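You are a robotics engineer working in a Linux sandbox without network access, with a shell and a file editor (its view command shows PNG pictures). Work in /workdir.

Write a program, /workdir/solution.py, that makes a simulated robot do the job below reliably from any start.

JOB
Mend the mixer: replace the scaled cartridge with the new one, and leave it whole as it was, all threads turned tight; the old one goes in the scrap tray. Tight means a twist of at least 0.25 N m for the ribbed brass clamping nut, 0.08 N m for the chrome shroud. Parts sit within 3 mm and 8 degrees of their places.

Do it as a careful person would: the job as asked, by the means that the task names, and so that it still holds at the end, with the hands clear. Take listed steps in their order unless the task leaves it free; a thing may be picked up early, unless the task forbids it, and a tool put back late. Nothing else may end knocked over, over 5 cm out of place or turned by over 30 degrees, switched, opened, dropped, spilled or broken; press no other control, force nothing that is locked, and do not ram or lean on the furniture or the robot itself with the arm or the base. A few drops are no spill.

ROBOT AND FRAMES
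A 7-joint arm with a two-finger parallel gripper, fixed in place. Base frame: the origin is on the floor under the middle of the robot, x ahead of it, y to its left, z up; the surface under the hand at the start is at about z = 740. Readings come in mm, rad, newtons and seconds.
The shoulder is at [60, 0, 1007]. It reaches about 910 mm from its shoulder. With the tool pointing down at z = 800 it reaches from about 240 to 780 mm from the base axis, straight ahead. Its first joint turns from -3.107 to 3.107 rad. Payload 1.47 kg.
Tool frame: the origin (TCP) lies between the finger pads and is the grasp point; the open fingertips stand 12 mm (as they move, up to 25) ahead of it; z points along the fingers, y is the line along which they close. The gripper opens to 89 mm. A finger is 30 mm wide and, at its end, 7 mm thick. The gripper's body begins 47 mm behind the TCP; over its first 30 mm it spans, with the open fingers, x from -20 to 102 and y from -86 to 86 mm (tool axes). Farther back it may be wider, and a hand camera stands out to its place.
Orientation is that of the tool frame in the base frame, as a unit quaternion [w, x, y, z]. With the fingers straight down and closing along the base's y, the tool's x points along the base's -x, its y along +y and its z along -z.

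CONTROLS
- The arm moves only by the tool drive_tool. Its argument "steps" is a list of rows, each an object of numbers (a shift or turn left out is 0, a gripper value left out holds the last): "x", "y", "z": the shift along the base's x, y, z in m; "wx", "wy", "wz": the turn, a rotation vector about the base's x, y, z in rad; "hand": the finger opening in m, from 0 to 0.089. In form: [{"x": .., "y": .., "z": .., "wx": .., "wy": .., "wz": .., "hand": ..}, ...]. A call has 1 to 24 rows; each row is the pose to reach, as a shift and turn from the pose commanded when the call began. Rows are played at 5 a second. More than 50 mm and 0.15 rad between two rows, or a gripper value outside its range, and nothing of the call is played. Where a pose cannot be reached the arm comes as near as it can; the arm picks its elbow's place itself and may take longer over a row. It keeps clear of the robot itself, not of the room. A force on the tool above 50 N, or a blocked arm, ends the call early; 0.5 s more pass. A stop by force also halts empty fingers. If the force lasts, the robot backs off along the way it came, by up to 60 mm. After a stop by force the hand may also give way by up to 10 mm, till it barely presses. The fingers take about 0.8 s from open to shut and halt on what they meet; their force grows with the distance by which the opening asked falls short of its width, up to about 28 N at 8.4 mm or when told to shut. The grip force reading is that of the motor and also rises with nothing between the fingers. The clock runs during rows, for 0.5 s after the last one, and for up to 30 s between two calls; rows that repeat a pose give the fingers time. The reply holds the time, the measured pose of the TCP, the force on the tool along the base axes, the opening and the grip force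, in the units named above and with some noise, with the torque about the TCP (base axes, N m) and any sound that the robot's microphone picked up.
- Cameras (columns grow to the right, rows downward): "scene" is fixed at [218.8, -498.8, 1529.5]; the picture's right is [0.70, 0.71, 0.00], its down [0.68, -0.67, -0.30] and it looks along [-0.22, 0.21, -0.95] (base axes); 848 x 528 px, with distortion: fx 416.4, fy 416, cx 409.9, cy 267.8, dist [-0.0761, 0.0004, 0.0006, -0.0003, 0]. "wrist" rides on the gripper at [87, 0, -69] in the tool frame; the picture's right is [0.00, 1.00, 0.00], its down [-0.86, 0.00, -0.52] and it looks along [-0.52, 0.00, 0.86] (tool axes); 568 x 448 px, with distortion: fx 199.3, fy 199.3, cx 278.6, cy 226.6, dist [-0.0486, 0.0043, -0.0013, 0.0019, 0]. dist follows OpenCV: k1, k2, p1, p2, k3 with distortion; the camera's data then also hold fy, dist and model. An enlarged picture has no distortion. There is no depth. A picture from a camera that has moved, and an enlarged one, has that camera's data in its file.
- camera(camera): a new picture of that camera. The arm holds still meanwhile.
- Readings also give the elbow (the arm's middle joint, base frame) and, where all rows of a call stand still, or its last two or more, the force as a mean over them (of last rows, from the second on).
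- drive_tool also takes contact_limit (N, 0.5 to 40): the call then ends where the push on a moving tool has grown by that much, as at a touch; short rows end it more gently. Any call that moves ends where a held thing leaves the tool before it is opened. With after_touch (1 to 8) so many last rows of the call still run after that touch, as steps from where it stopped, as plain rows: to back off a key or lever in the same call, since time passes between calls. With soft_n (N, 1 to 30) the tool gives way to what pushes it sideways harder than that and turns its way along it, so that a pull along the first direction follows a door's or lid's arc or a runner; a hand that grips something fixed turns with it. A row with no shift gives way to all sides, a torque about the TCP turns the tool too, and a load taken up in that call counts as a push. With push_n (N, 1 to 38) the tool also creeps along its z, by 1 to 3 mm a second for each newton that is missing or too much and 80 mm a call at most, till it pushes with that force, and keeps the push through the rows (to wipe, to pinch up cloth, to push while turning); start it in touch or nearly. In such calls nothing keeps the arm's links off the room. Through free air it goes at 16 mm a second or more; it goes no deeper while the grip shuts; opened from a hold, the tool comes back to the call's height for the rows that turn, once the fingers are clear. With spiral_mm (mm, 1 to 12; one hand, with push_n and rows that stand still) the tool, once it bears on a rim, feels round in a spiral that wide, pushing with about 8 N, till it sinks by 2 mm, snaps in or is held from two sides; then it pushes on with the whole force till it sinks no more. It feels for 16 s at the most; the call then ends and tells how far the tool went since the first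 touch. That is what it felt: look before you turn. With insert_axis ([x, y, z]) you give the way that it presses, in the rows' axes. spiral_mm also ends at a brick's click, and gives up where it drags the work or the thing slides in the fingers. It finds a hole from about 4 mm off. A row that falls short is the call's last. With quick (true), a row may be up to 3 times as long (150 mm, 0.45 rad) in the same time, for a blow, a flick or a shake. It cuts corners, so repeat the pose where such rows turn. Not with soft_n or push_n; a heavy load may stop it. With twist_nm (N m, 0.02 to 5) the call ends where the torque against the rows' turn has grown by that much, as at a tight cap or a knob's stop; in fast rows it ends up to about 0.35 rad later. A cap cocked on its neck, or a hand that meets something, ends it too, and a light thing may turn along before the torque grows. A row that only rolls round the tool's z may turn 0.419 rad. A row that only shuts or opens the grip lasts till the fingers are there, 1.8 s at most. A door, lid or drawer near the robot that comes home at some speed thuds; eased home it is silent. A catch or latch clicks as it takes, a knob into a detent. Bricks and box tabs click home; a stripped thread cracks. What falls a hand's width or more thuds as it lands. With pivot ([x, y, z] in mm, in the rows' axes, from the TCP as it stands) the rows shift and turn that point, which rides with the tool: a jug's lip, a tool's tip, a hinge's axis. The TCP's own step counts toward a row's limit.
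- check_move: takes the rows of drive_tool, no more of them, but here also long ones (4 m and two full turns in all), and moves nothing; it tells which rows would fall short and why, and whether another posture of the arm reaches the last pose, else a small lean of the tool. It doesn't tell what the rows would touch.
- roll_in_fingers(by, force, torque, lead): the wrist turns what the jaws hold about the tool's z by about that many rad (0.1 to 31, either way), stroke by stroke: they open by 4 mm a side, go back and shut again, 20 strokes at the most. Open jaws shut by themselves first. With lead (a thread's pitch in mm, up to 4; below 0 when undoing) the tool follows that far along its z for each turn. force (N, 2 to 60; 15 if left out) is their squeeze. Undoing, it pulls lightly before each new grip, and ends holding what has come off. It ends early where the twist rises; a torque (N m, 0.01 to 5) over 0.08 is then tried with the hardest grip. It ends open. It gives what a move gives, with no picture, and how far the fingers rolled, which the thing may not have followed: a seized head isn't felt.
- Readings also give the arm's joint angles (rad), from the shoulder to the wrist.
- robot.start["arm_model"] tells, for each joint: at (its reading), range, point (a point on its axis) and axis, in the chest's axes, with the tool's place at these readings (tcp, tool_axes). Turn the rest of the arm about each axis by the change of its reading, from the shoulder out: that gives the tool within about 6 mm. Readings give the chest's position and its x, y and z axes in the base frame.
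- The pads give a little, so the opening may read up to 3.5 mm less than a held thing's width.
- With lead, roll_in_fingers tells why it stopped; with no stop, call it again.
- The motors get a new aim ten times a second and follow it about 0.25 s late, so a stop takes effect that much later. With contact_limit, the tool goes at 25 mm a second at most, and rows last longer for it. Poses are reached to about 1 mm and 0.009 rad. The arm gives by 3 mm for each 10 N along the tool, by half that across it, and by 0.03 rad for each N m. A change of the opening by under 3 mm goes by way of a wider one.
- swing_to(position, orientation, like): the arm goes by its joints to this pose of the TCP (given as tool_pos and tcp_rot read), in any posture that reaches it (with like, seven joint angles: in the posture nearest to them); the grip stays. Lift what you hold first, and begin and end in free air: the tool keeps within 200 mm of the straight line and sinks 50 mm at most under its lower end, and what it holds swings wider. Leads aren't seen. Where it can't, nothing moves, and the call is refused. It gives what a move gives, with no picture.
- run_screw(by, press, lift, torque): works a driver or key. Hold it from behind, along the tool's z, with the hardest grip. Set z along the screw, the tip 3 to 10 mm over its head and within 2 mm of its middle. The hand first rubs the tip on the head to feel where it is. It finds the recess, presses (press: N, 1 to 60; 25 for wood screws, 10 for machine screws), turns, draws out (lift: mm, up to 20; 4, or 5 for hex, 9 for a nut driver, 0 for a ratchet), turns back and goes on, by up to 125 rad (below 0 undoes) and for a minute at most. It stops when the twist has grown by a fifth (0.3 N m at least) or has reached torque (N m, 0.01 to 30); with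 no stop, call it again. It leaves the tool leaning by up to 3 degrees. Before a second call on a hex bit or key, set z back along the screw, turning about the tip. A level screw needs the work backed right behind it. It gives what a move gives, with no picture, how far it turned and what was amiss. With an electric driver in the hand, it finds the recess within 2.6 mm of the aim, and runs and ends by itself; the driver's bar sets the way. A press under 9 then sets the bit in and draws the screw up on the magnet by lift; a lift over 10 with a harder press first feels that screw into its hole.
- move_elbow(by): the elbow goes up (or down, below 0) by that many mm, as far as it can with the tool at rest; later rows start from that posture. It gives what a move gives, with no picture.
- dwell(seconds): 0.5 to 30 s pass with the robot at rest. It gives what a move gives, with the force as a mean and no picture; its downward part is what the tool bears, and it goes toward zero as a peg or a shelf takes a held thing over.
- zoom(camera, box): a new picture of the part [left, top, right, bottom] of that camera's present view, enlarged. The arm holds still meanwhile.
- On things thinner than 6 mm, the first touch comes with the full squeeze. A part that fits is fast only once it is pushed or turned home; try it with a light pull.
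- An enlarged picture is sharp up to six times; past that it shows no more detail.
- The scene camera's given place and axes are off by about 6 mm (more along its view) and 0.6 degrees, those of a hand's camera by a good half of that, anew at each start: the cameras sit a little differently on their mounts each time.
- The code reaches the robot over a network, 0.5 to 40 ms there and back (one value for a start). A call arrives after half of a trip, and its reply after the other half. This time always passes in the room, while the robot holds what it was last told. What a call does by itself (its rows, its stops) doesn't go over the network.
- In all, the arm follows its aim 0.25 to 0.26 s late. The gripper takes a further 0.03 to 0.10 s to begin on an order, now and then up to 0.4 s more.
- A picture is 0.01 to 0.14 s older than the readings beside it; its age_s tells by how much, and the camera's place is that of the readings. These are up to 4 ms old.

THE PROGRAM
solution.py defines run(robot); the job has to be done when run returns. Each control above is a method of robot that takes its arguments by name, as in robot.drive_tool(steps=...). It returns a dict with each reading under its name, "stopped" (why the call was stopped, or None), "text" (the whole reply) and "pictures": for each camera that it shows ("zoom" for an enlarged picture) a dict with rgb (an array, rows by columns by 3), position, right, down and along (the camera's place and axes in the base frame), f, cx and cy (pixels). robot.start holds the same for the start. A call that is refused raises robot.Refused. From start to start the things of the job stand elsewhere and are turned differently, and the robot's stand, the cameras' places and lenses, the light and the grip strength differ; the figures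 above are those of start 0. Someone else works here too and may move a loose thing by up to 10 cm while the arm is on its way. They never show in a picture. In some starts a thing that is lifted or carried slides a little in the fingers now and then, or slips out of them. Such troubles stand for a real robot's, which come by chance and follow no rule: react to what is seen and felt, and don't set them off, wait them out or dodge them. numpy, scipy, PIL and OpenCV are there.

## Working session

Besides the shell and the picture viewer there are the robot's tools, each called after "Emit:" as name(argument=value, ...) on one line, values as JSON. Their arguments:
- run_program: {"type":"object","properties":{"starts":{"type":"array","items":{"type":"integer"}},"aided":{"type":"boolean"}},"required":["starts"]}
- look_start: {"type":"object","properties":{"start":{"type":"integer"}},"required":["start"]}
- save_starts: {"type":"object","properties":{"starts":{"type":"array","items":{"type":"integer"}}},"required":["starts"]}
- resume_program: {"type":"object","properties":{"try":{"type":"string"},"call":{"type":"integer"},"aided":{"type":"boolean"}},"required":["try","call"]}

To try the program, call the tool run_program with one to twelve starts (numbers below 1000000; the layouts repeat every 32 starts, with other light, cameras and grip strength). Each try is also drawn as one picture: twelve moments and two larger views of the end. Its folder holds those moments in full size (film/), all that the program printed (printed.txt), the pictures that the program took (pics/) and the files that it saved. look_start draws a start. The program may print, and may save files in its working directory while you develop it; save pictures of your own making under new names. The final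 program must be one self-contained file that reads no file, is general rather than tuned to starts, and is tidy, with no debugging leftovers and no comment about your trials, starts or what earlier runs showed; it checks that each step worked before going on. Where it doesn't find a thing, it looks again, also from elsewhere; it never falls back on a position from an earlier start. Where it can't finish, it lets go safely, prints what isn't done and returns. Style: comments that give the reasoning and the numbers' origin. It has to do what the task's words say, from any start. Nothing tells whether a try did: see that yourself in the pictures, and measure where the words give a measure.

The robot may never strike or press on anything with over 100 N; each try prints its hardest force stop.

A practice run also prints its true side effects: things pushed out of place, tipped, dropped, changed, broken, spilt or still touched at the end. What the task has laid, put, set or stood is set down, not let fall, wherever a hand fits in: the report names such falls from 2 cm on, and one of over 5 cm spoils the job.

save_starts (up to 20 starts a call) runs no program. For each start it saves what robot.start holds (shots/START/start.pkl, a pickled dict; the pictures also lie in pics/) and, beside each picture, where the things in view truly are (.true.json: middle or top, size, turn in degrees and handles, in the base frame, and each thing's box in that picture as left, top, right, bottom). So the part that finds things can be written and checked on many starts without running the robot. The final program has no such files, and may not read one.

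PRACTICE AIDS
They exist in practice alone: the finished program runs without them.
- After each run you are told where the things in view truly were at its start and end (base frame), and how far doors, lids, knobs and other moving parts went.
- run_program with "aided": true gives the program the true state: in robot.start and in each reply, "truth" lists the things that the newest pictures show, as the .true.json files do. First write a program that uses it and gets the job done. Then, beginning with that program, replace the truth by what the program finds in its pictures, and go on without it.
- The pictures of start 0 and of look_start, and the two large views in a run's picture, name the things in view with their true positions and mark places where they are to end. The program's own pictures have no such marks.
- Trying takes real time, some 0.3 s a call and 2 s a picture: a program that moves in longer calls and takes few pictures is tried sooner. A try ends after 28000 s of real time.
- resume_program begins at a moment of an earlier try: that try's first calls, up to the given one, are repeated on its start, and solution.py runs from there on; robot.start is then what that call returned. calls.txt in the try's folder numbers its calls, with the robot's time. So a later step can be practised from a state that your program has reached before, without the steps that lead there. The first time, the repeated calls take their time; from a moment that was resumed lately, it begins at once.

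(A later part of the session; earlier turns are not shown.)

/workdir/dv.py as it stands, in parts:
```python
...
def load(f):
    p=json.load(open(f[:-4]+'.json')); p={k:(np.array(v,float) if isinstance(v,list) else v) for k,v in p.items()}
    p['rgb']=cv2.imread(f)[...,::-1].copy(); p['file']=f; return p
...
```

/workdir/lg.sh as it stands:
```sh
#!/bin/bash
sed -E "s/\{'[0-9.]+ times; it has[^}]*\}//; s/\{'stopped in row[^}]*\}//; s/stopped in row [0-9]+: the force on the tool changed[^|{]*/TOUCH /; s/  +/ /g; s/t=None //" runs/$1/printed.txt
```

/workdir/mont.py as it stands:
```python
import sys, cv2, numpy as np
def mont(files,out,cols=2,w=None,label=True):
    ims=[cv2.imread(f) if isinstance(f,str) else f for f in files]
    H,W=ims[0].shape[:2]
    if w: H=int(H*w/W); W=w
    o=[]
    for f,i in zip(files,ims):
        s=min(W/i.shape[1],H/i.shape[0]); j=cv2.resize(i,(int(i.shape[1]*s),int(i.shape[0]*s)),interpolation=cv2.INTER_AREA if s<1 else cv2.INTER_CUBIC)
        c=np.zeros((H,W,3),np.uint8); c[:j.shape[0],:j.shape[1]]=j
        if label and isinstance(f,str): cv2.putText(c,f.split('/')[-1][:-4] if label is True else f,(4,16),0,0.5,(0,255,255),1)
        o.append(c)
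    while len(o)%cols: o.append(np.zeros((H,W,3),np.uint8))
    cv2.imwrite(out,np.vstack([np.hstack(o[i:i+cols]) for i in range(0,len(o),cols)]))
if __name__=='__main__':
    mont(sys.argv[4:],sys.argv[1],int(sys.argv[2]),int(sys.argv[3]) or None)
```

View /workdir/v/a.png

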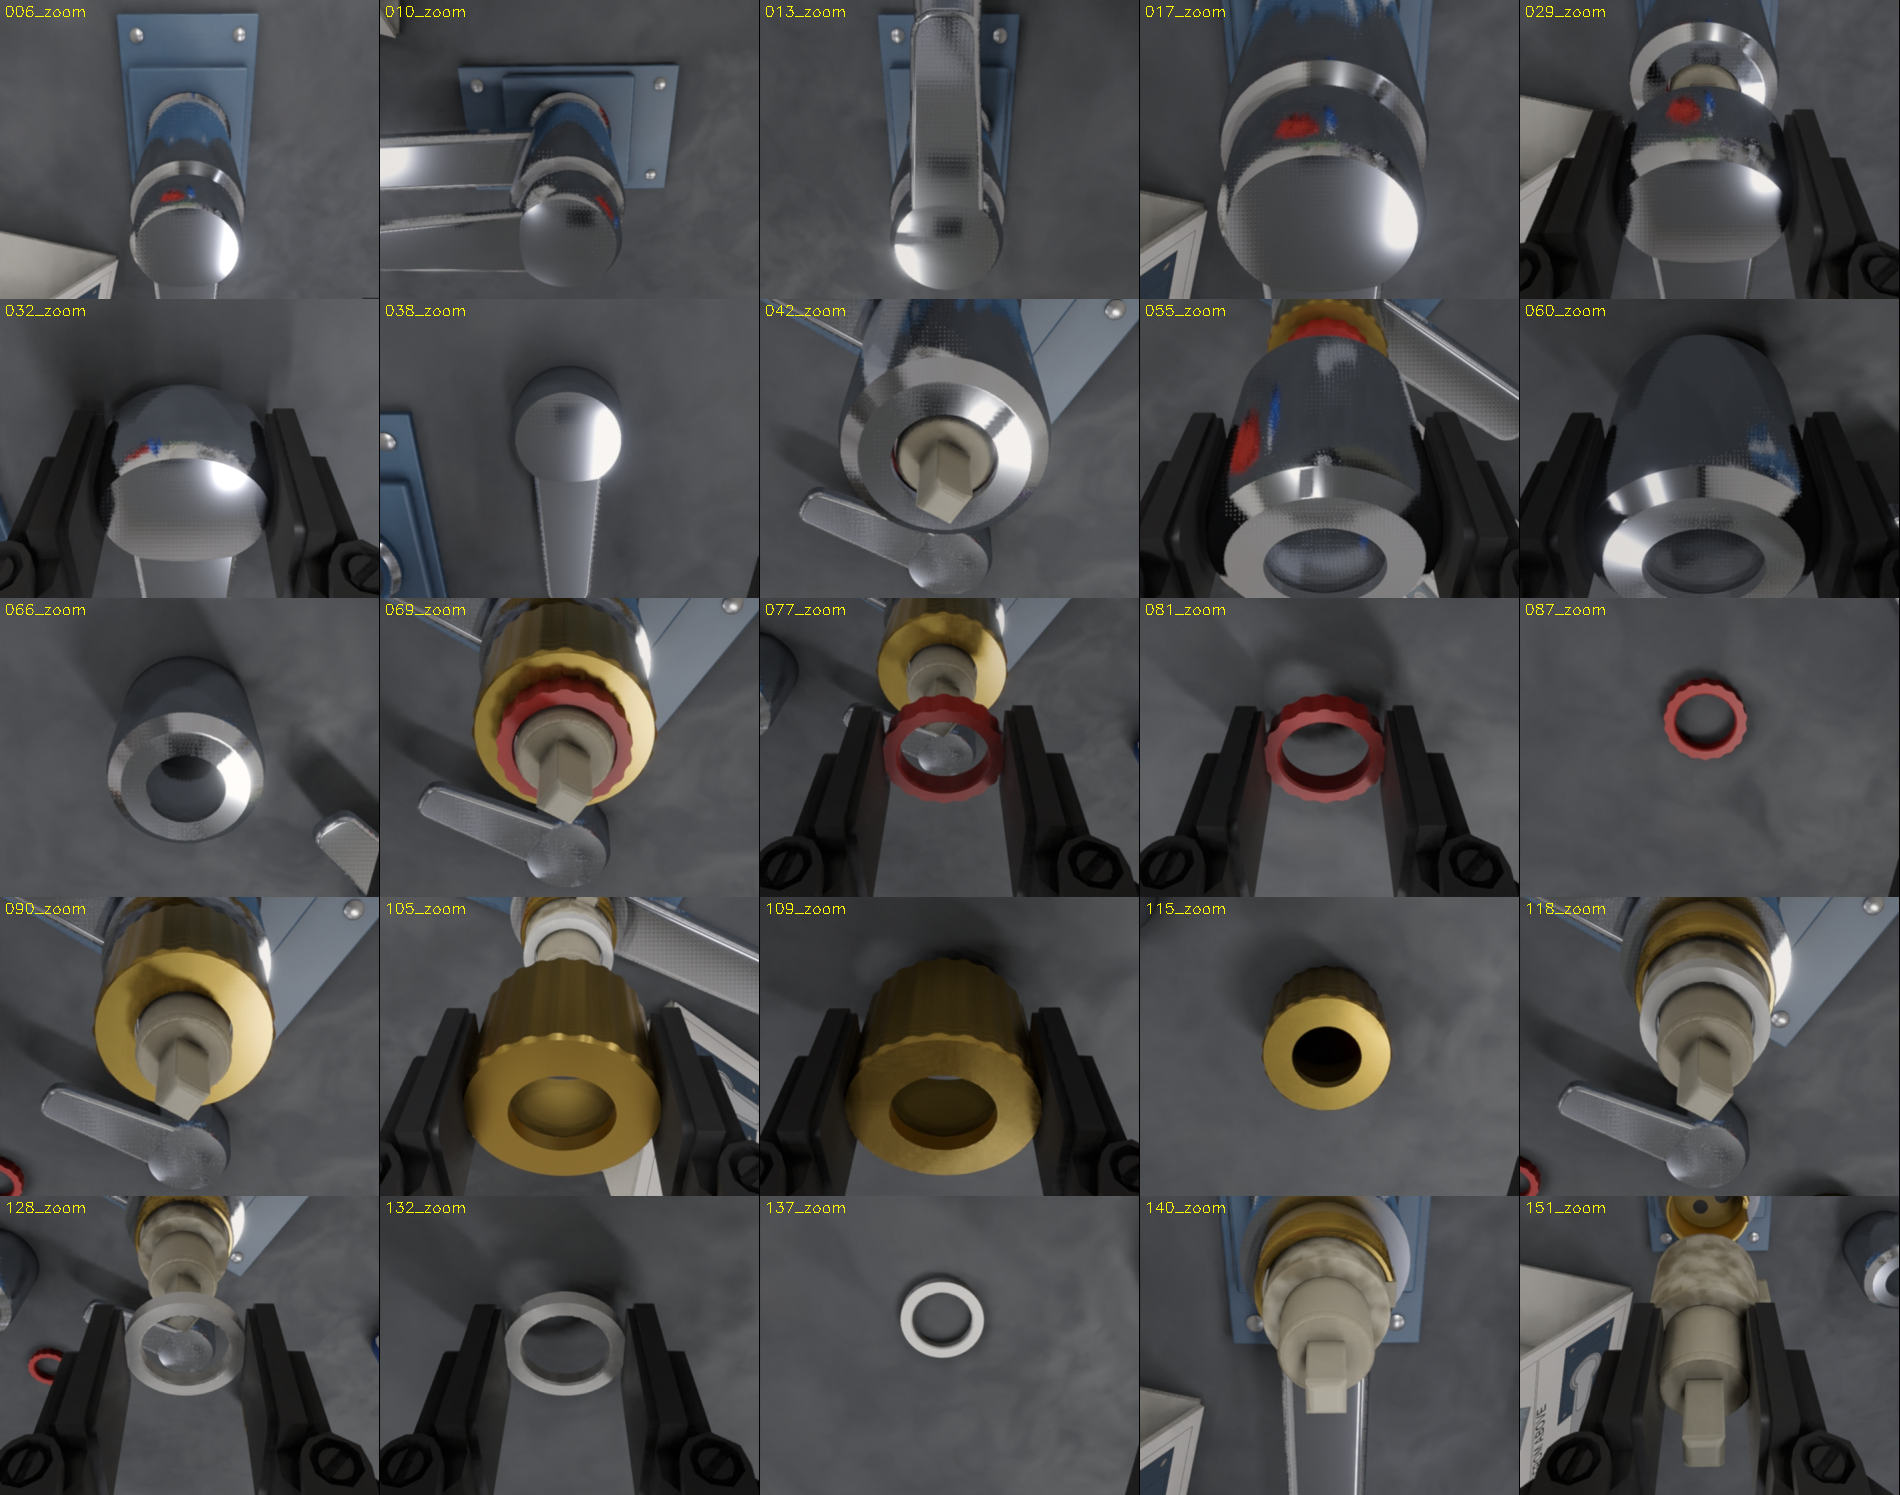

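View /workdir/v/b.png

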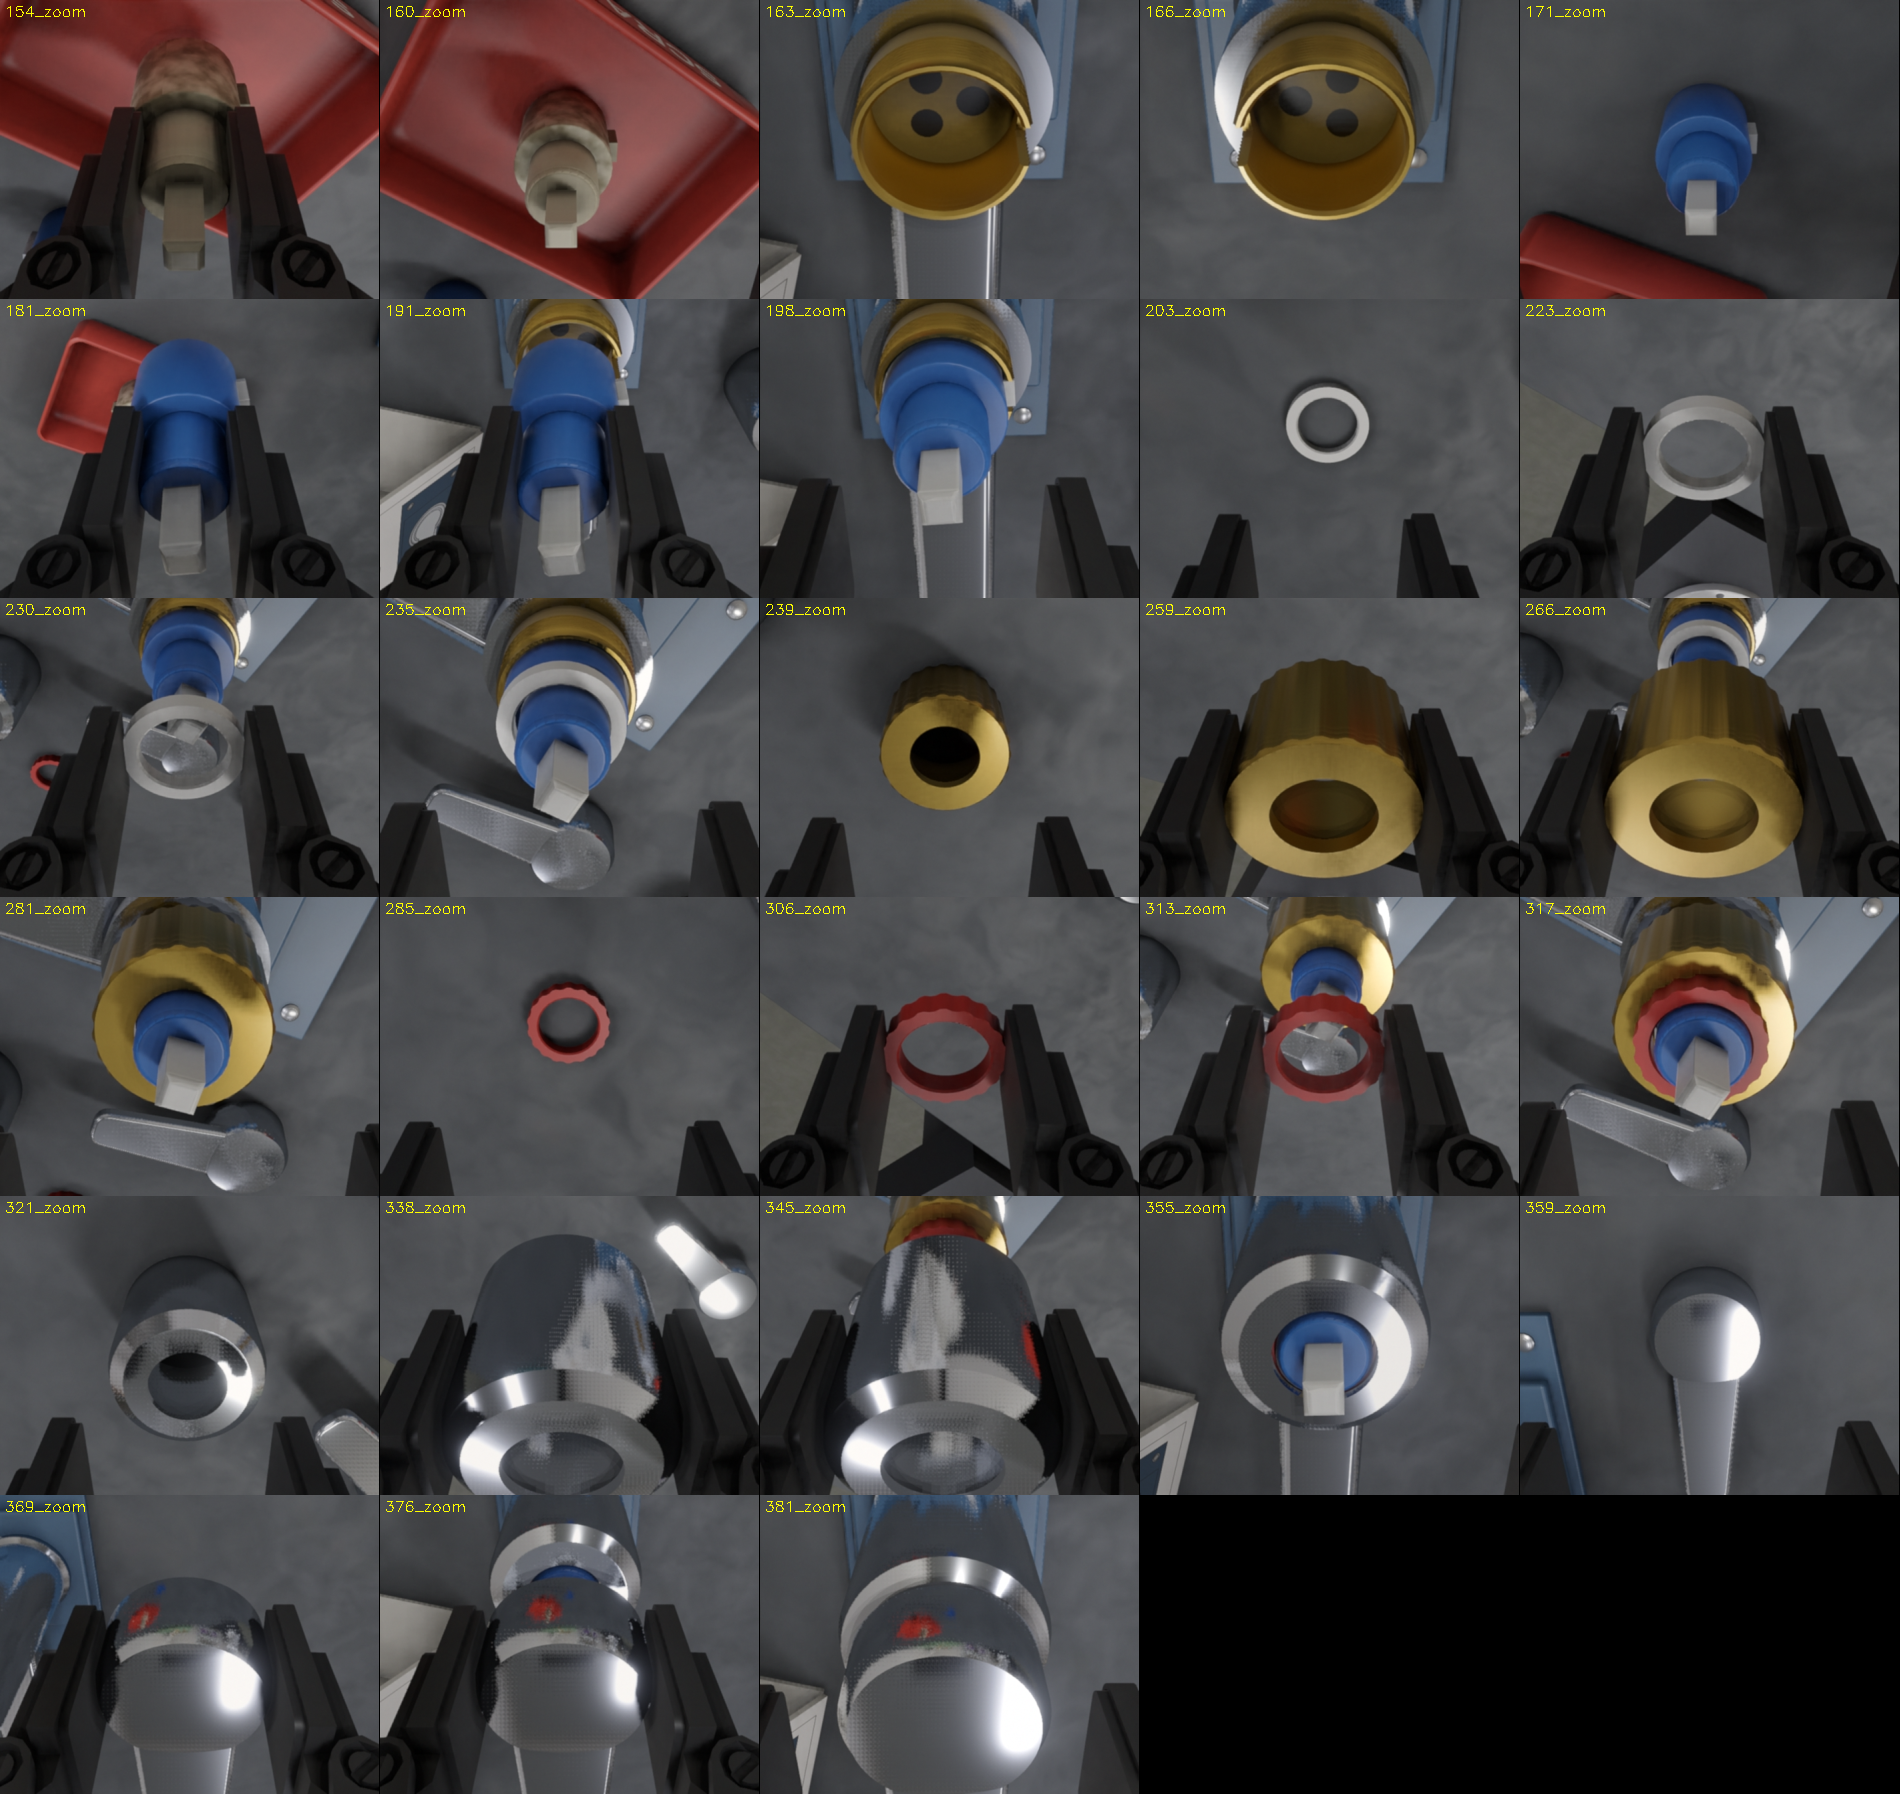

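```bash
cd /workdir && ./lg.sh 010_start2 | cut -c1-220 | sed -n 1,75p | grep -v "twist\|parked"; cat lay.py; cat shots/0/pics/000_scene.true.json | head -c 2500
```

```text
{'leaflet': ([622.0, -788.0, 873.0], -164.0, [420.0, 193.0, 265.0])}
chrome mixer lever t=23.8 p=[ 350.4 -515.6 900.7] psi=-179.8 F=[-0.2 1.5 0.5] Tz=0.01 op=43.0 j7=2.1 | [379.0, -515.0, 891.0] y-180.0 t3 [873.0, 909.0]
 held p=[ 349.2 -515.8 925.6] psi=-179.9 F=[-0.5 0. -1.1] Tz=0.03 op=43.0 j7=2.1 | [378.0, -516.0, 916.0] y-180.0 t3 [897.0, 934.0]
 held p=[ 281.2 -404.2 780.8] psi=-179.9 F=[-0.2 0. -1.3] Tz=-0.01 op=43.0 j7=2.1 | [310.0, -404.0, 771.0] y-180.0 t3 [752.0, 789.0]
 down t=31.4 p=[ 280.8 -404.9 765.3] psi=-179.9 F=[ 0.2 -0.4 0.3] Tz=0.01 op=43.0 j7=2.1 TOUCH | [309.0, -405.0, 755.0] y-180.0 t3 [737.0, 774.0]
chrome shroud t=46.1 p=[ 350.1 -515.2 861.3] psi=-60.7 F=[-0.1 0.1 0.3] Tz=0.0 op=53.6 j7=0.1 | [350.0, -515.0, 847.0] y180.0 t0 [820.0, 875.0]
 roll t=109.8 p=[ 350. -514.4 870.2] psi=120.1 F=[-0.2 0.6 -0.8] Tz=-0.03 op=53.6 j7=-3.0 it has come off its thread and is still held {'fingers rolled': -15.708, 'strokes': 6} | [350.0, -514.0, 855.0] y1.0 t0 [827.0, 88
 held p=[ 350.5 -514.6 941.3] psi=120.1 F=[-0.6 0.6 -0.7] Tz=0.01 op=53.6 j7=-3.0 | [350.0, -515.0, 926.0] y1.0 t0 [898.0, 953.0]
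 held p=[ 420.3 -384.4 795.4] psi=-47.2 F=[-0.5 0.4 -0.2] Tz=0.0 op=53.6 j7=0.0 | [421.0, -385.0, 780.0] y-164.0 t0 [753.0, 807.0]
 down t=122.6 p=[ 420.7 -384.5 782.8] psi=-47.2 F=[-0.6 0.4 0.4] Tz=0.0 op=53.6 j7=0.0 TOUCH | [421.0, -385.0, 767.0] y-164.0 t0 [740.0, 795.0]
red stop ring t=132.9 p=[ 349.8 -514.8 888.4] psi=-60.5 F=[ 0.1 0.1 -0.2] Tz=0.0 op=32.9 j7=-0.0 | [350.0, -515.0, 866.0] y180.0 t0 [863.0, 870.0]
 held p=[ 349.9 -514.9 926.1] psi=-60.5 F=[-0.1 -0.3 -0.8] Tz=0.01 op=32.9 j7=-0.0 | [350.0, -515.0, 904.0] y180.0 t0 [900.0, 907.0]
 held p=[ 179.3 -415.7 781.3] psi=-73.7 F=[-0.1 0.7 0.2] Tz=0.0 op=32.9 j7=-0.0 | [179.0, -416.0, 759.0] y167.0 t0 [755.0, 763.0]
 down t=140.8 p=[ 179.6 -415.3 765.4] psi=-73.7 F=[ 0.5 -0.7 0.4] Tz=0.0 op=32.9 j7=-0.1 TOUCH | [180.0, -415.0, 744.0] y166.0 t0 [740.0, 747.0]
ribbed brass clamping nut t=153.2 p=[ 350.2 -515.2 861.9] psi=-60.4 F=[-0.2 -0. 0. ] Tz=-0.11 op=46.8 j7=-0.0 | [350.0, -515.0, 846.0] y-180.0 t0 [830.0, 863.0]
 roll t=219.1 p=[ 350.3 -515.2 865.7] psi=120.0 F=[0.4 0.1 0. ] Tz=0.03 op=70.0 j7=-3.1 {'fingers rolled': -15.708, 'strokes': 6} | [350.0, -515.0, 850.0] y0.0 t0 [834.0, 867.0]
 roll t=250.0 p=[ 349.5 -515.3 871.3] psi=100.1 F=[ 0.1 -0.1 0. ] Tz=-0.02 op=46.6 j7=-2.8 it has come off its thread and is still held {'fingers rolled': -5.934, 'strokes': 3} | [350.0, -515.0, 856.0] y-20.0 t0 [839.0, 
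 held p=[ 350.6 -515.1 931.8] psi=100.1 F=[-0.3 0. -1.2] Tz=0.03 op=46.6 j7=-2.8 | [351.0, -515.0, 917.0] y-20.0 t0 [900.0, 933.0]
 held p=[ 350.6 -315.3 786.5] psi=-47.2 F=[ 0.5 -0.1 -0.5] Tz=0.01 op=46.6 j7=0.0 | [350.0, -315.0, 767.0] y-167.0 t0 [750.0, 784.0]
 down t=263.3 p=[ 350.7 -315.4 776.3] psi=-47.2 F=[-0.3 0.1 -0.2] Tz=0.01 op=46.6 j7=0.0 TOUCH | [351.0, -315.0, 757.0] y-167.0 t0 [740.0, 773.0]
white slip washer t=272.7 p=[ 350. -515.2 879.2] psi=-60.8 F=[ 0.1 -0. 0. ] Tz=0.04 op=33.1 j7=-0.0 | [350.0, -515.0, 857.0] y180.0 t0 [854.0, 859.0]
 held p=[ 349.5 -513.8 924.2] psi=-60.8 F=[ 0.1 -0.2 -0.2] Tz=-0.01 op=33.1 j7=-0.0 | [349.0, -514.0, 901.0] y180.0 t0 [899.0, 904.0]
 held p=[ 521.5 -405.4 780.7] psi=-41.5 F=[ 0.8 0. -0.7] Tz=0.0 op=33.1 j7=0.0 | [521.0, -405.0, 758.0] y-161.0 t1 [755.0, 761.0]
 down t=281.0 p=[ 521.6 -405.2 765.4] psi=-41.5 F=[-0.1 -0.2 0.8] Tz=-0.01 op=33.1 j7=0.0 TOUCH | [522.0, -405.0, 743.0] y-161.0 t1 [740.0, 745.0]
scaled cartridge t=297.4 p=[ 350.7 -515.9 880.9] psi=180.0 F=[0.2 0.6 0.6] Tz=0.0 op=24.2 j7=1.9 | [350.0, -514.0, 856.0] y180.0 t1 [820.0, 893.0]
 held p=[ 350. -514.9 960.7] psi=180.0 F=[-0.2 -0.3 -0.6] Tz=0.0 op=24.2 j7=2.0 | [349.0, -514.0, 936.0] y180.0 t1 [900.0, 972.0]
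 held p=[ 57.9 -535.8 819.7] psi=-90.4 F=[ 0.5 0.2 -1. ] Tz=-0.01 op=24.2 j7=-0.2 | [56.0, -537.0, 795.0] y-91.0 t1 [759.0, 831.0]
 down t=308.2 p=[ 57.1 -535.1 805. ] psi=-90.4 F=[ 1. -0.1 0.5] Tz=0.0 op=24.2 j7=-0.2 TOUCH | [56.0, -536.0, 780.0] y-91.0 t1 [744.0, 816.0]
pick new cartridge t=333.4 p=[ 273.9 -604.4 801.2] psi=-1.1 F=[ 0.2 -0.3 0.7] Tz=0.0 op=24.3 j7=-1.2 | [274.0, -606.0, 776.0] y-1.0 t0 [740.0, 812.0]
 held p=[ 273.2 -604.9 960.6] psi=-1.1 F=[ 0. -0.8 -0.1] Tz=-0.02 op=24.3 j7=-1.2 | [273.0, -606.0, 935.0] y-1.0 t1 [899.0, 971.0]
 held p=[ 349.8 -515.4 911.2] psi=-179.7 F=[ 0.4 -0.3 -1. ] Tz=0.02 op=24.3 j7=1.9 | [350.0, -514.0, 886.0] y-179.0 t0 [850.0, 922.0]
 in t=351.8 p=[ 350.1 -515.2 881.4] psi=-179.7 F=[0.1 0.2 0.1] Tz=0.01 op=24.3 j7=1.9 TOUCH | [350.0, -514.0, 856.0] y-179.0 t0 [820.0, 892.0]
 short by 0.7866666666666333
 push t=353.3 p=[ 350.2 -515.4 881.3] psi=-179.8 F=[-2.6 4.5 11.8] Tz=-0.01 op=24.3 j7=1.9 | [350.0, -514.0, 856.0] y-179.0 t0 [820.0, 892.0]
 left p=[ 349.7 -515.2 925.1] psi=-179.7 F=[ 0.5 0.3 -0.7] Tz=0.0 op=37.3 j7=1.9 | [350.0, -514.0, 856.0] y-179.0 t0 [820.0, 892.0]
pick white slip washer t=373.6 p=[ 522. -405. 766.] psi=-131.0 F=[ 0. 0. -0.2] Tz=0.01 op=33.1 j7=1.4 | [522.0, -405.0, 743.0] y-161.0 t0 [741.0, 746.0]
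pick white slip washer t=381.3 p=[ 521.9 -405.2 765.5] psi=-41.5 F=[0.1 0.1 0.1] Tz=-0.02 op=33.5 j7=-0.0 | [522.0, -405.0, 743.0] y-161.0 t0 [740.0, 745.0]
STOP t=384.0 p=[ 522.9 -403.8 919.4] psi=-41.5 F=[ 0.5 -0.2 1.6] Tz=0.01 op=0.0 j7=-0.0 stopped in row 5: the held thing left the tool; the commanded pose is now the measured one {'heard': 'thud', 'stopped in row 5': 'th
FAIL stopped in row 5: the held thing left the tool; the commanded pose is now the measured one
import pickle, json, numpy as np, cv2, math
from mont import mont
def project(p,P):
    d=P-p['position']; z=d@p['along']; x=d@p['right']/z; y=d@p['down']/z
    k=p['dist']; r=x*x+y*y; s=1+k[0]*r+k[1]*r*r
    u=p['cx']+p['f']*(x*s+2*k[2]*x*y+k[3]*(r+2*x*x)); v=p['cy']+p['fy']*(y*s+k[2]*(r+2*y*y)+2*k[3]*x*y)
    bad=(z<1)|(r>3.6); u[bad]=-1; v[bad]=-1
    return u,v
ims=[]
for s in range(32):
    d=pickle.load(open(f'shots/{s}/start.pkl','rb'))
    T={}
    for c in('scene','wrist'):
        for t in json.load(open(f'shots/{s}/pics/000_{c}.true.json'))['things']: T[t['name']]=t
    M=np.array(T['chrome shroud']['centre'][:2]); a=math.radians(T['chrome shroud']['yaw']+180); R=np.array([[math.cos(a),-math.sin(a)],[math.sin(a),math.cos(a)]])
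    f=lambda p:np.round(R.T@(np.array(p[:2])-M)).astype(int)
    C=T['new cartridge']['centre']; S=T.get('scrap',{}).get('top'); L=T.get('leaflet')
    print(s,'sh',f([60,0]),'tcp',f(d['tool_pos']),'cart',f(C),round(math.hypot(C[0]-60,C[1])),'tray',S and (f(S),round(math.hypot(S[0]-60,S[1]))), L and f(L['centre']))
    if s in (0,2,5,12,15,18,20,23,25,28,7,13):
        g=np.stack(np.meshgrid(np.arange(-700,700,3.),np.arange(500,-600,-3.)),-1)@R.T+M
        P=np.concatenate([g,np.full(g.shape[:2]+(1,),740.)],-1)
        u,v=project(d['pictures']['scene'],P)
        im=cv2.remap(d['pictures']['scene']['rgb'],u.astype('f4'),v.astype('f4'),1)[...,::-1].copy()
        for k in range(-600,601,200):
            for j in range(-400,401,200): cv2.drawMarker(im,(int((k+700)/3),int((500-j)/3)),(0,255,255),0,5)
        cv2.putText(im,str(s),(5,20),0,.7,(0,255,255),2); ims.append(im)
mont(ims,'v/a.png',4)
{"time_s": 0.0, "things": [{"name": "new cartridge", "centre": [70.0, -549.0, 776.0], "size": [35.0, 38.0, 72.0], "yaw": 177.0, "tilt": 0, "foot_top_z": [740.0, 812.0], "box": [320, 342, 342, 363]}, {"name": "chrome mixer lever", "centre": [279.0, -515.0, 891.0], "size": [101.0, 43.0, 31.0], "yaw": -180.0, "tilt": 3, "foot_top_z": [872.0, 909.0], "box": [401, 400, 461, 463]}, {"name": "chrome shroud", "centre": [250.0, -515.0, 847.0], "size": [53.0, 53.0, 54.0], "yaw": 180.0, "tilt": 0, "foot_top_z": [820.0, 875.0], "box": [398, 397, 434, 435]}, {"name": "scrap", "top": [40.0, -417.0, 744.0], "size": [124.0, 94.0], "yaw": 69.0}, {"name": "scrap tray", "centre": [40.0, -417.0, 757.0], "size": [130.0, 100.0, 35.0], "yaw": 69.0, "tilt": 0, "foot_top_z": [740.0, 775.0], "box": [332, 254, 414, 329]}]}
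```

```bash
cd /workdir && cat runs/012_start3/solution.py | sed -n '/^def job/,$p'; cat runs/010_start12/pics/006_zoom.json; cat runs/010_start12/pics/005_wrist.json
```

```text
def job(a):
    robot=a.r
    t=a.truth['chrome shroud']; M=np.array(t['centre'][:2]); L=math.radians(t['yaw']+180)
    P=lambda xy,z:np.array([xy[0],xy[1],z])
    W=lambda x,y:M+x*unit(L)+y*unit(L+math.pi/2)
    a.go(P(a.p[:2],1040)); a.go(P(W(-100,80),1040),L+math.pi); a.cam()
    print({n:(t.get('centre'),t['yaw'],t['size']) for n,t in a.truth.items() if n=='leaflet'})
    taken=[(a.truth['new cartridge']['centre'][:2],110),(a.truth['scrap']['top'][:2],140),(M,130),(W(100,0),130)]
    def spot():
        c=[W(x,y) for x in range(-400,300,10) for y in range(100,271,10)]
        c=[p for p in c if 330<np.linalg.norm(p-SHOULDER)<620 and all(np.linalg.norm(p-q)>r for q,r in taken)]
        p=min(c,key=lambda p:np.linalg.norm(p-M)); taken.append((p,95)); return p
    out=bearing(M-SHOULDER)
    def tcp(n,foot): w,_,h,up=PARTS[n]; return foot+up+tips(w)
    def show(n): a.zoom(a.p+[0,0,-30],45); a.log('  held',n)
    def park(n,xy,z=Z,psi=None):
        w=PARTS[n][0]
        a.go(P(xy,a.p[2]),psi); a.go(P(xy,tcp(n,z)+15),psi); show(n)
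        a.shift((0,0,-20),step=2,contact_limit=2.5); a.log('  down',n)
        a.grip(w+14); a.shift((0,0,45),hand=w+14); a.go(P(xy,850),hand=89); a.zoom(P(xy,755),60); a.log('  parked',n); a.go(P(xy,935))
    def take(n,psi,thread=None):
        w,foot,h,up=PARTS[n]
        psi=out-2.6 if thread else psi; a.go(P(M,935),psi); a.zoom(P(M,860),40); a.go(P(M,tcp(n,foot)+20),psi,hand=w+16); a.settle(P(M,tcp(n,foot)),psi); a.grip(0,3); a.log(n,n)
        if abs(a.op-w)>3: raise Fail('grip')
        if thread:
            undo(n)
        a.shift((0,0,6),step=3); a.go(P(M,tcp(n,900)),step=20); show(n)

    def brief(n):
        t=a.truth[n]; return f"[{t['yaw']:.0f} z{t['centre'][2]:.0f}/{a.p[2]:.1f} F{a.F[2]:.1f} T{a.T[2]:.2f}]"
    def turn(ang,dz=0,hold=0,step=0.4,**kw):
        k=math.ceil(abs(ang)/step)
        return a.play([((0,0,(dz+1.5*ang/6.283)*min(i,k)/k),(0,0,ang*min(i,k)/k)) for i in range(1,k+1+hold)],**kw)
    def back(n,to):
        w=PARTS[n][0]; a.grip(w+12,1); z=a.p[2]; ang=a.q[6]-to; k=math.ceil(abs(ang)/0.4)
        a.play([((0,0,0),(0,0,ang*i/k)) for i in range(1,k+1)]); a.shift(P(M,z)-a.p); a.grip(0,2)
    def undo(n):
        s=''
        for k in range(10):
            turn(0.01 if k<6 else 0.03,hold=1); s+=brief(n)
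        print(n,'break',s)
        for stroke in range(8):
            a.shift((0,0,1.2),hold=2); s=brief(n)
            for k in range(4):
                turn(1.2,hold=2); s+=brief(n)
            z=a.p[2]; a.shift((0,0,1.5),hold=2); s+=' pull'+brief(n); print(s)
            if a.F[2]>-3:
                a.shift((0,0,2),hold=2); print('more',brief(n))
                if a.F[2]>-4: return
            a.shift((0,0,z-1.2-a.p[2])); back(n,2.5)
        raise Fail('stuck')
    def tighten(n,tq):
        for stroke in range(7):
            back(n,-2.5); a.shift((0,0,-1),hold=2); s=brief(n)
            for k in range(4):
                o=turn(-1.2,hold=2,step=0.15,twist_nm=0.12); s+=brief(n)
                if o['stopped']: break
            print(s,o['stopped'])
            if o['stopped']: break
            a.shift((0,0,1))
        s=''
        for k in range(30):
            turn(-0.02,hold=1); s+=brief(n)
            if a.T[2]>tq: break
        print('tight',s)
    take('chrome mixer lever',L+math.pi); p=spot(); taken.append((p+60*unit(L),80)); park('chrome mixer lever',p)
    for n,th in (('chrome shroud',20),('red stop ring',0),('ribbed brass clamping nut',30)):
        take(n,out,th)
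        if th:
            for rep in range(1 if 'shroud' in n else 2):
                a.go(P(M,tcp(n,900)),out); a.settle(P(M,tcp(n,896)),out); a.shift((0,0,tcp(n,PARTS[n][1])+15-a.p[2]),step=5,contact_limit=4); a.shift((0,0,-16),step=2,contact_limit=4); a.log('on',n)
                if rep==0: tighten(n,0.45 if 'nut' in n else 0.2)
                else:
                    for k in range(3):
                        o=a.read(robot.roll_in_fingers(by=31,force=25,lead=1.5,torque=0.5)); a.log('  roll',n)
                        if o['stopped']: break
                    a.grip(0)
                back(n,2.5); undo(n); a.shift((0,0,6),step=3); a.go(P(M,tcp(n,900)),step=20)
        p=spot(); park(n,p,psi=bearing(p-SHOULDER))
{"position": [311.2, -513.9, 1028.9], "right": [0.0004, 1.0, -0.0011], "down": [0.8551, 0.0002, 0.5185], "along": [0.5185, -0.0012, -0.8551], "f": 582.5, "cx": 285.4, "cy": 353.2, "age_s": 0.016}{"position": [311.2, -513.9, 1028.9], "right": [0.0004, 1.0, -0.0011], "down": [0.8551, 0.0002, 0.5185], "along": [0.5185, -0.0012, -0.8551], "f": 199.3, "cx": 278.6, "cy": 226.6, "fy": 199.3, "dist": [-0.0486, 0.0043, -0.0013, 0.0019, 0], "model": "radial", "age_s": 0.039}
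```

```bash
cd /workdir && cat > lay2.py <<'E'
import pickle, json, numpy as np, cv2, math
from mont import mont
ims=[]
for s in range(32):
    d=pickle.load(open(f'shots/{s}/start.pkl','rb'))
    T={}
    for c in('scene','wrist'):
        for t in json.load(open(f'shots/{s}/pics/000_{c}.true.json'))['things']: T[t['name']]=t
    M=np.array(T['chrome shroud']['centre'][:2]); a=math.radians(T['chrome shroud']['yaw']+180); R=np.array([[math.cos(a),-math.sin(a)],[math.sin(a),math.cos(a)]])
    f=lambda p:R.T@(np.array(p[:2])-M)
    im=np.full((300,300,3),255,np.uint8); px=lambda p:(int(150+p[0]/3.5),int(190-p[1]/3.5))
    def box(c,sz,yaw,col):
        y=math.radians(yaw)-a; u=np.array([math.cos(y),math.sin(y)]); v=np.array([-u[1],u[0]])
        cv2.polylines(im,[np.array([px(f(c)+i*u*sz[0]/2+j*v*sz[1]/2) for i,j in((1,1),(1,-1),(-1,-1),(-1,1))])],True,col,1)
    box(M,(150,90),math.degrees(a),(200,100,0)); cv2.line(im,px((0,0)),px((135,0)),(0,0,0),3)
    C=T['new cartridge']; cv2.circle(im,px(f(C['centre'])),5,(255,0,0),-1)
    k=math.radians(C['yaw']-90)-a; cv2.line(im,px(f(C['centre'])),px(f(C['centre'])+50*np.array([math.cos(k),math.sin(k)])),(255,0,0),1)
    if 'scrap tray' in T: t=T['scrap tray']; box(t['centre'],t['size'],t['yaw'],(0,0,255))
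    if 'leaflet' in T: t=T['leaflet']; box(t['centre'],t['size'],t['yaw'],(0,150,0))
    cv2.circle(im,px(f([60,0])),8,(0,0,0),1); cv2.circle(im,px(f([60,0])),int(720/3.5),(180,180,180),1); cv2.drawMarker(im,px(f(d['tool_pos'])),(0,0,0),0,6)
    lv=T.get('chrome mixer lever',{})
    cv2.putText(im,f"{s} L{math.degrees(a)%360:.0f} lv{(lv.get('yaw',999)+180)%360:.0f} z{d['tool_pos'][2]:.0f}",(5,15),0,.45,(0,0,0),1); cv2.rectangle(im,(0,0),(299,299),(0,0,0),1)
    ims.append(im)
mont(ims,'v/a.png',6)
E
python3 lay2.py
```

```text
(no output)
```

View /workdir/v/a.png

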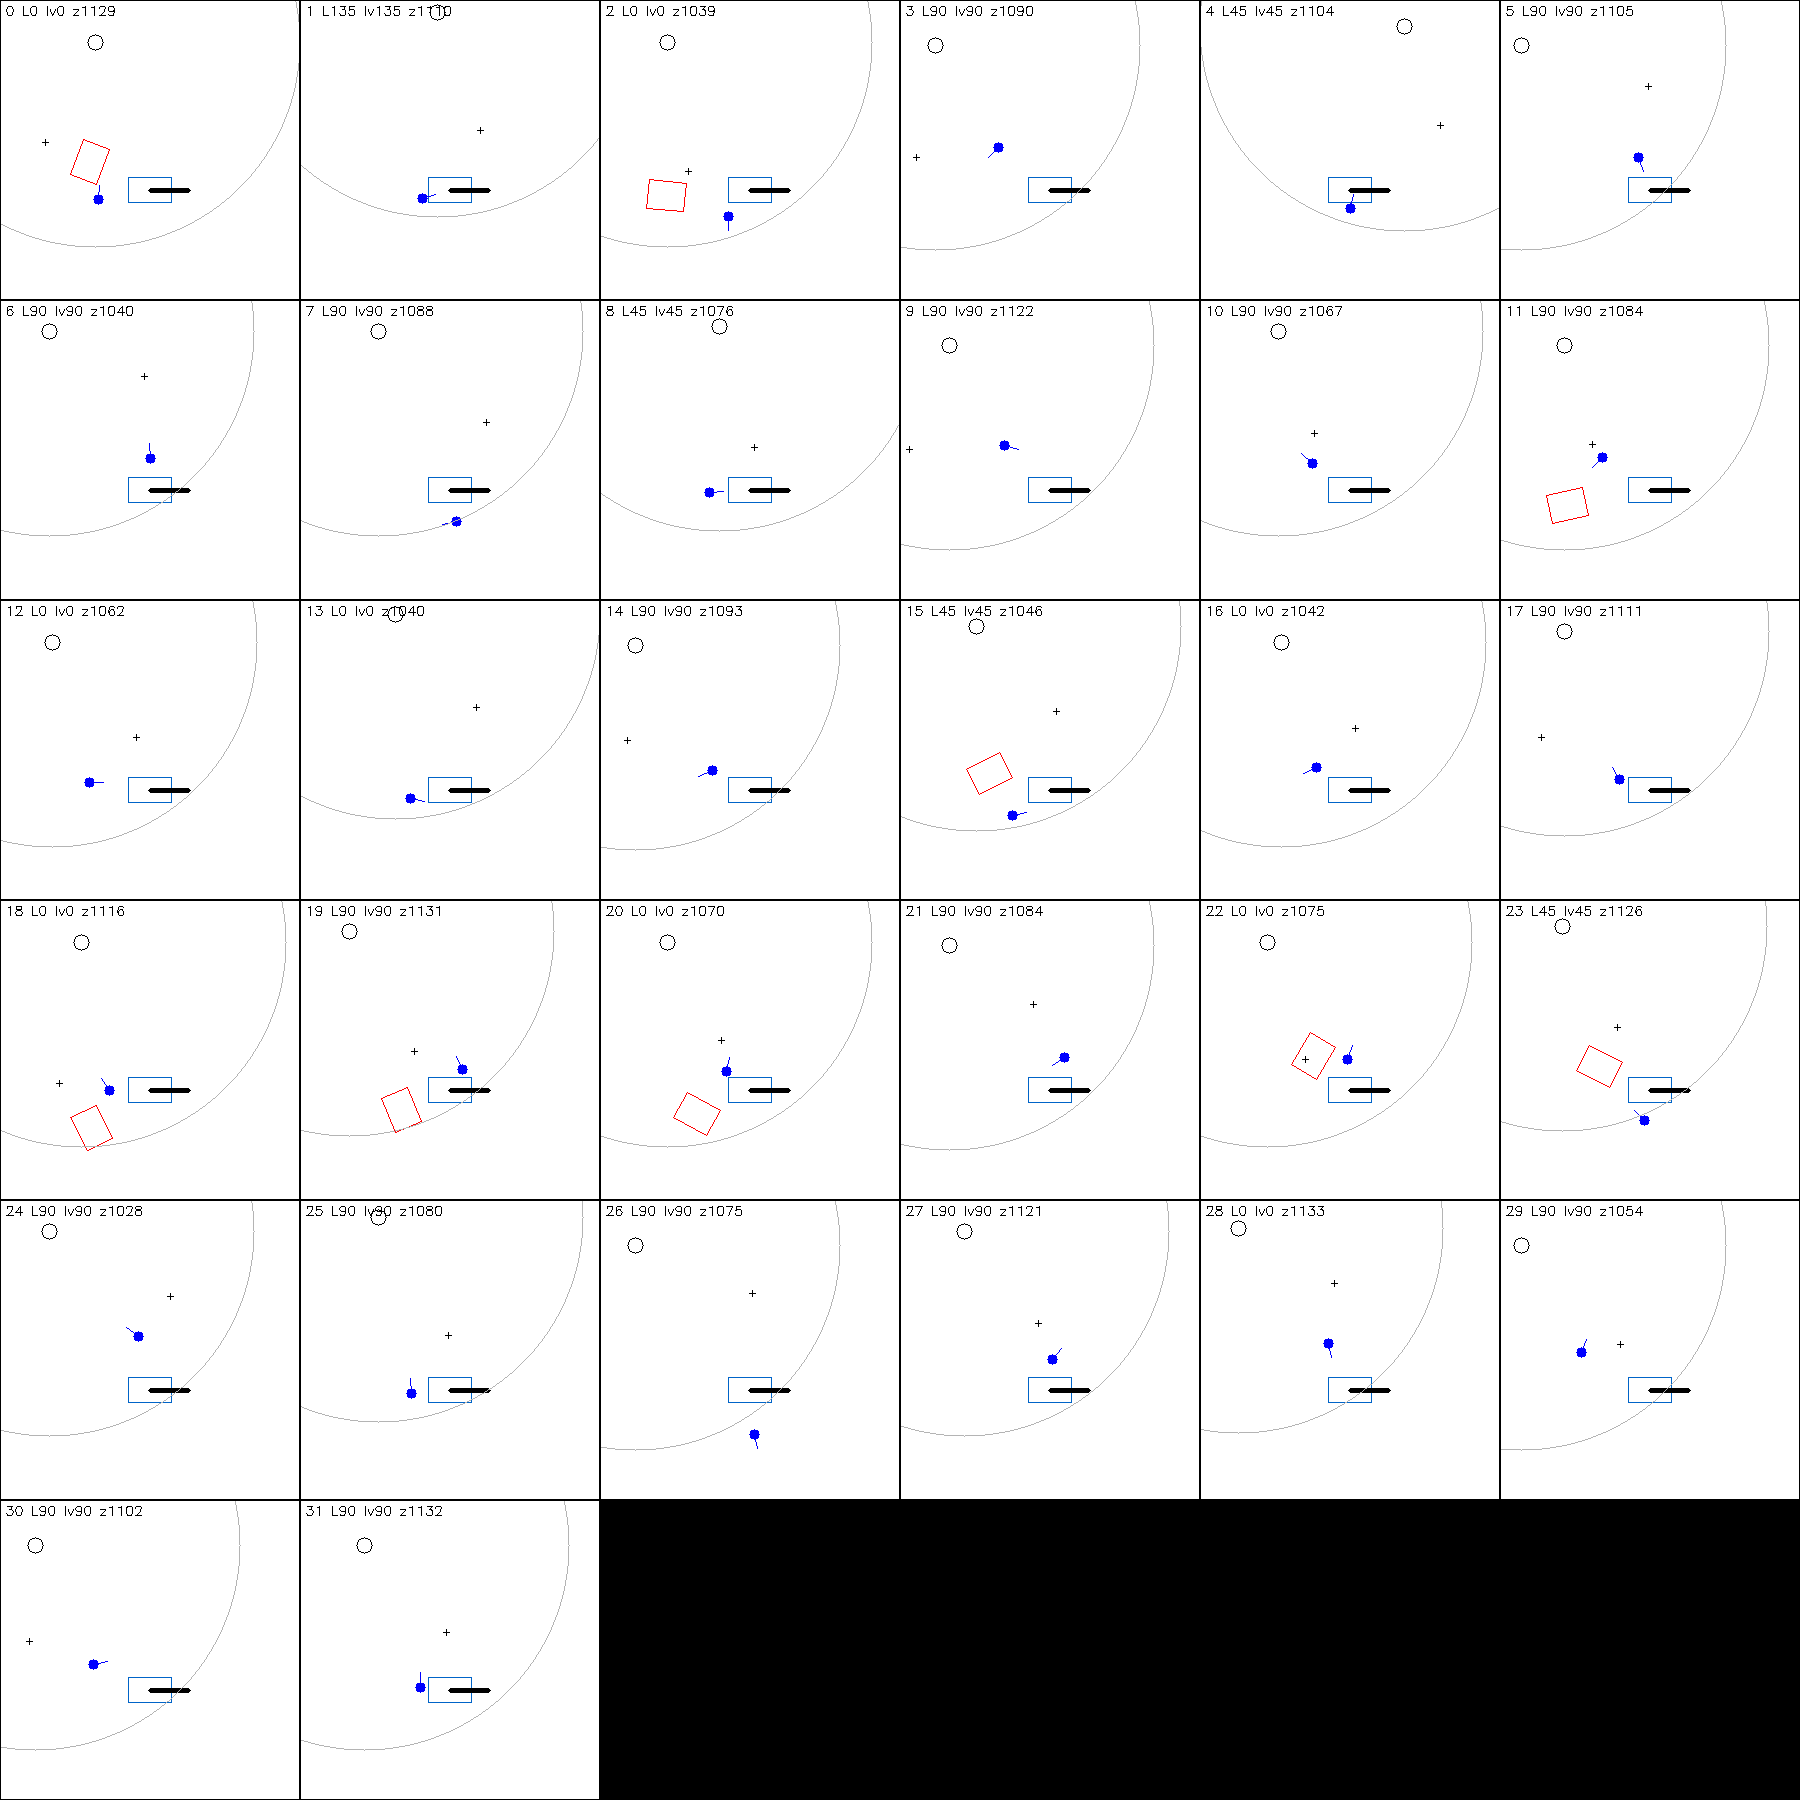

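```bash
cd /workdir && cat > reach.py <<'E'
import pickle, numpy as np, math
from scipy.spatial.transform import Rotation as Ro
from scipy.optimize import least_squares
np.set_printoptions(precision=2,suppress=True,linewidth=170)
print({round(pickle.load(open(f'shots/{s}/start.pkl','rb'))['chest position'][2]) for s in range(32)})
d=pickle.load(open('shots/3/start.pkl','rb')); m=d['arm_model']; print(m); print([k for k in d])
E
python3 reach.py; grep -l check_move runs/*/calls.txt; grep -n check_move *.py | head
```

```text
{1007}
{'at': [-0.69412, -0.31189, 0.43319, 1.97292, 0.13003, 1.45421, 2.84646], 'range': [[-3.05433, 3.05433], [-2.02458, 2.05949], [-3.05433, 3.05433], [-0.05236, 3.15905], [-3.05433, 3.05433], [-1.65806, 3.10669], [-3.05433, 3.05433]], 'point': [[60.0, 0.0, 0.0], [60.0, 0.0, 0.0], [-9.1, 57.5, 278.9], [39.9, 45.4, 293.5], [376.8, -46.4, 330.0], [376.8, -46.4, 330.0], [449.6, -68.4, 233.0]], 'axis': [[0.0, 0.0, 1.0], [0.6397, 0.7686, 0.0], [-0.2358, 0.1963, 0.9518], [0.2736, 0.9532, -0.1288], [0.9504, -0.2885, -0.1163], [0.2905, 0.9569, 0.0], [-0.0001, 0.0, -1.0]], 'slides': [False, False, False, False, False, False, False], 'tcp': [449.6, -68.4, 83.2], 'tool_axes': [[-1.0, -0.0005, 0.0001], [-0.0005, 1.0, 0.0], [-0.0001, 0.0, -1.0]]}
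['stopped', 'text', 'clock', 'tool_pos', 'tcp_rot', 'ft_force', 'ft_torque', 'opening', 'finger_force', 'joint angles', 'elbow', 'chest position', 'chest axes', 'pictures', 'arm_model']
```

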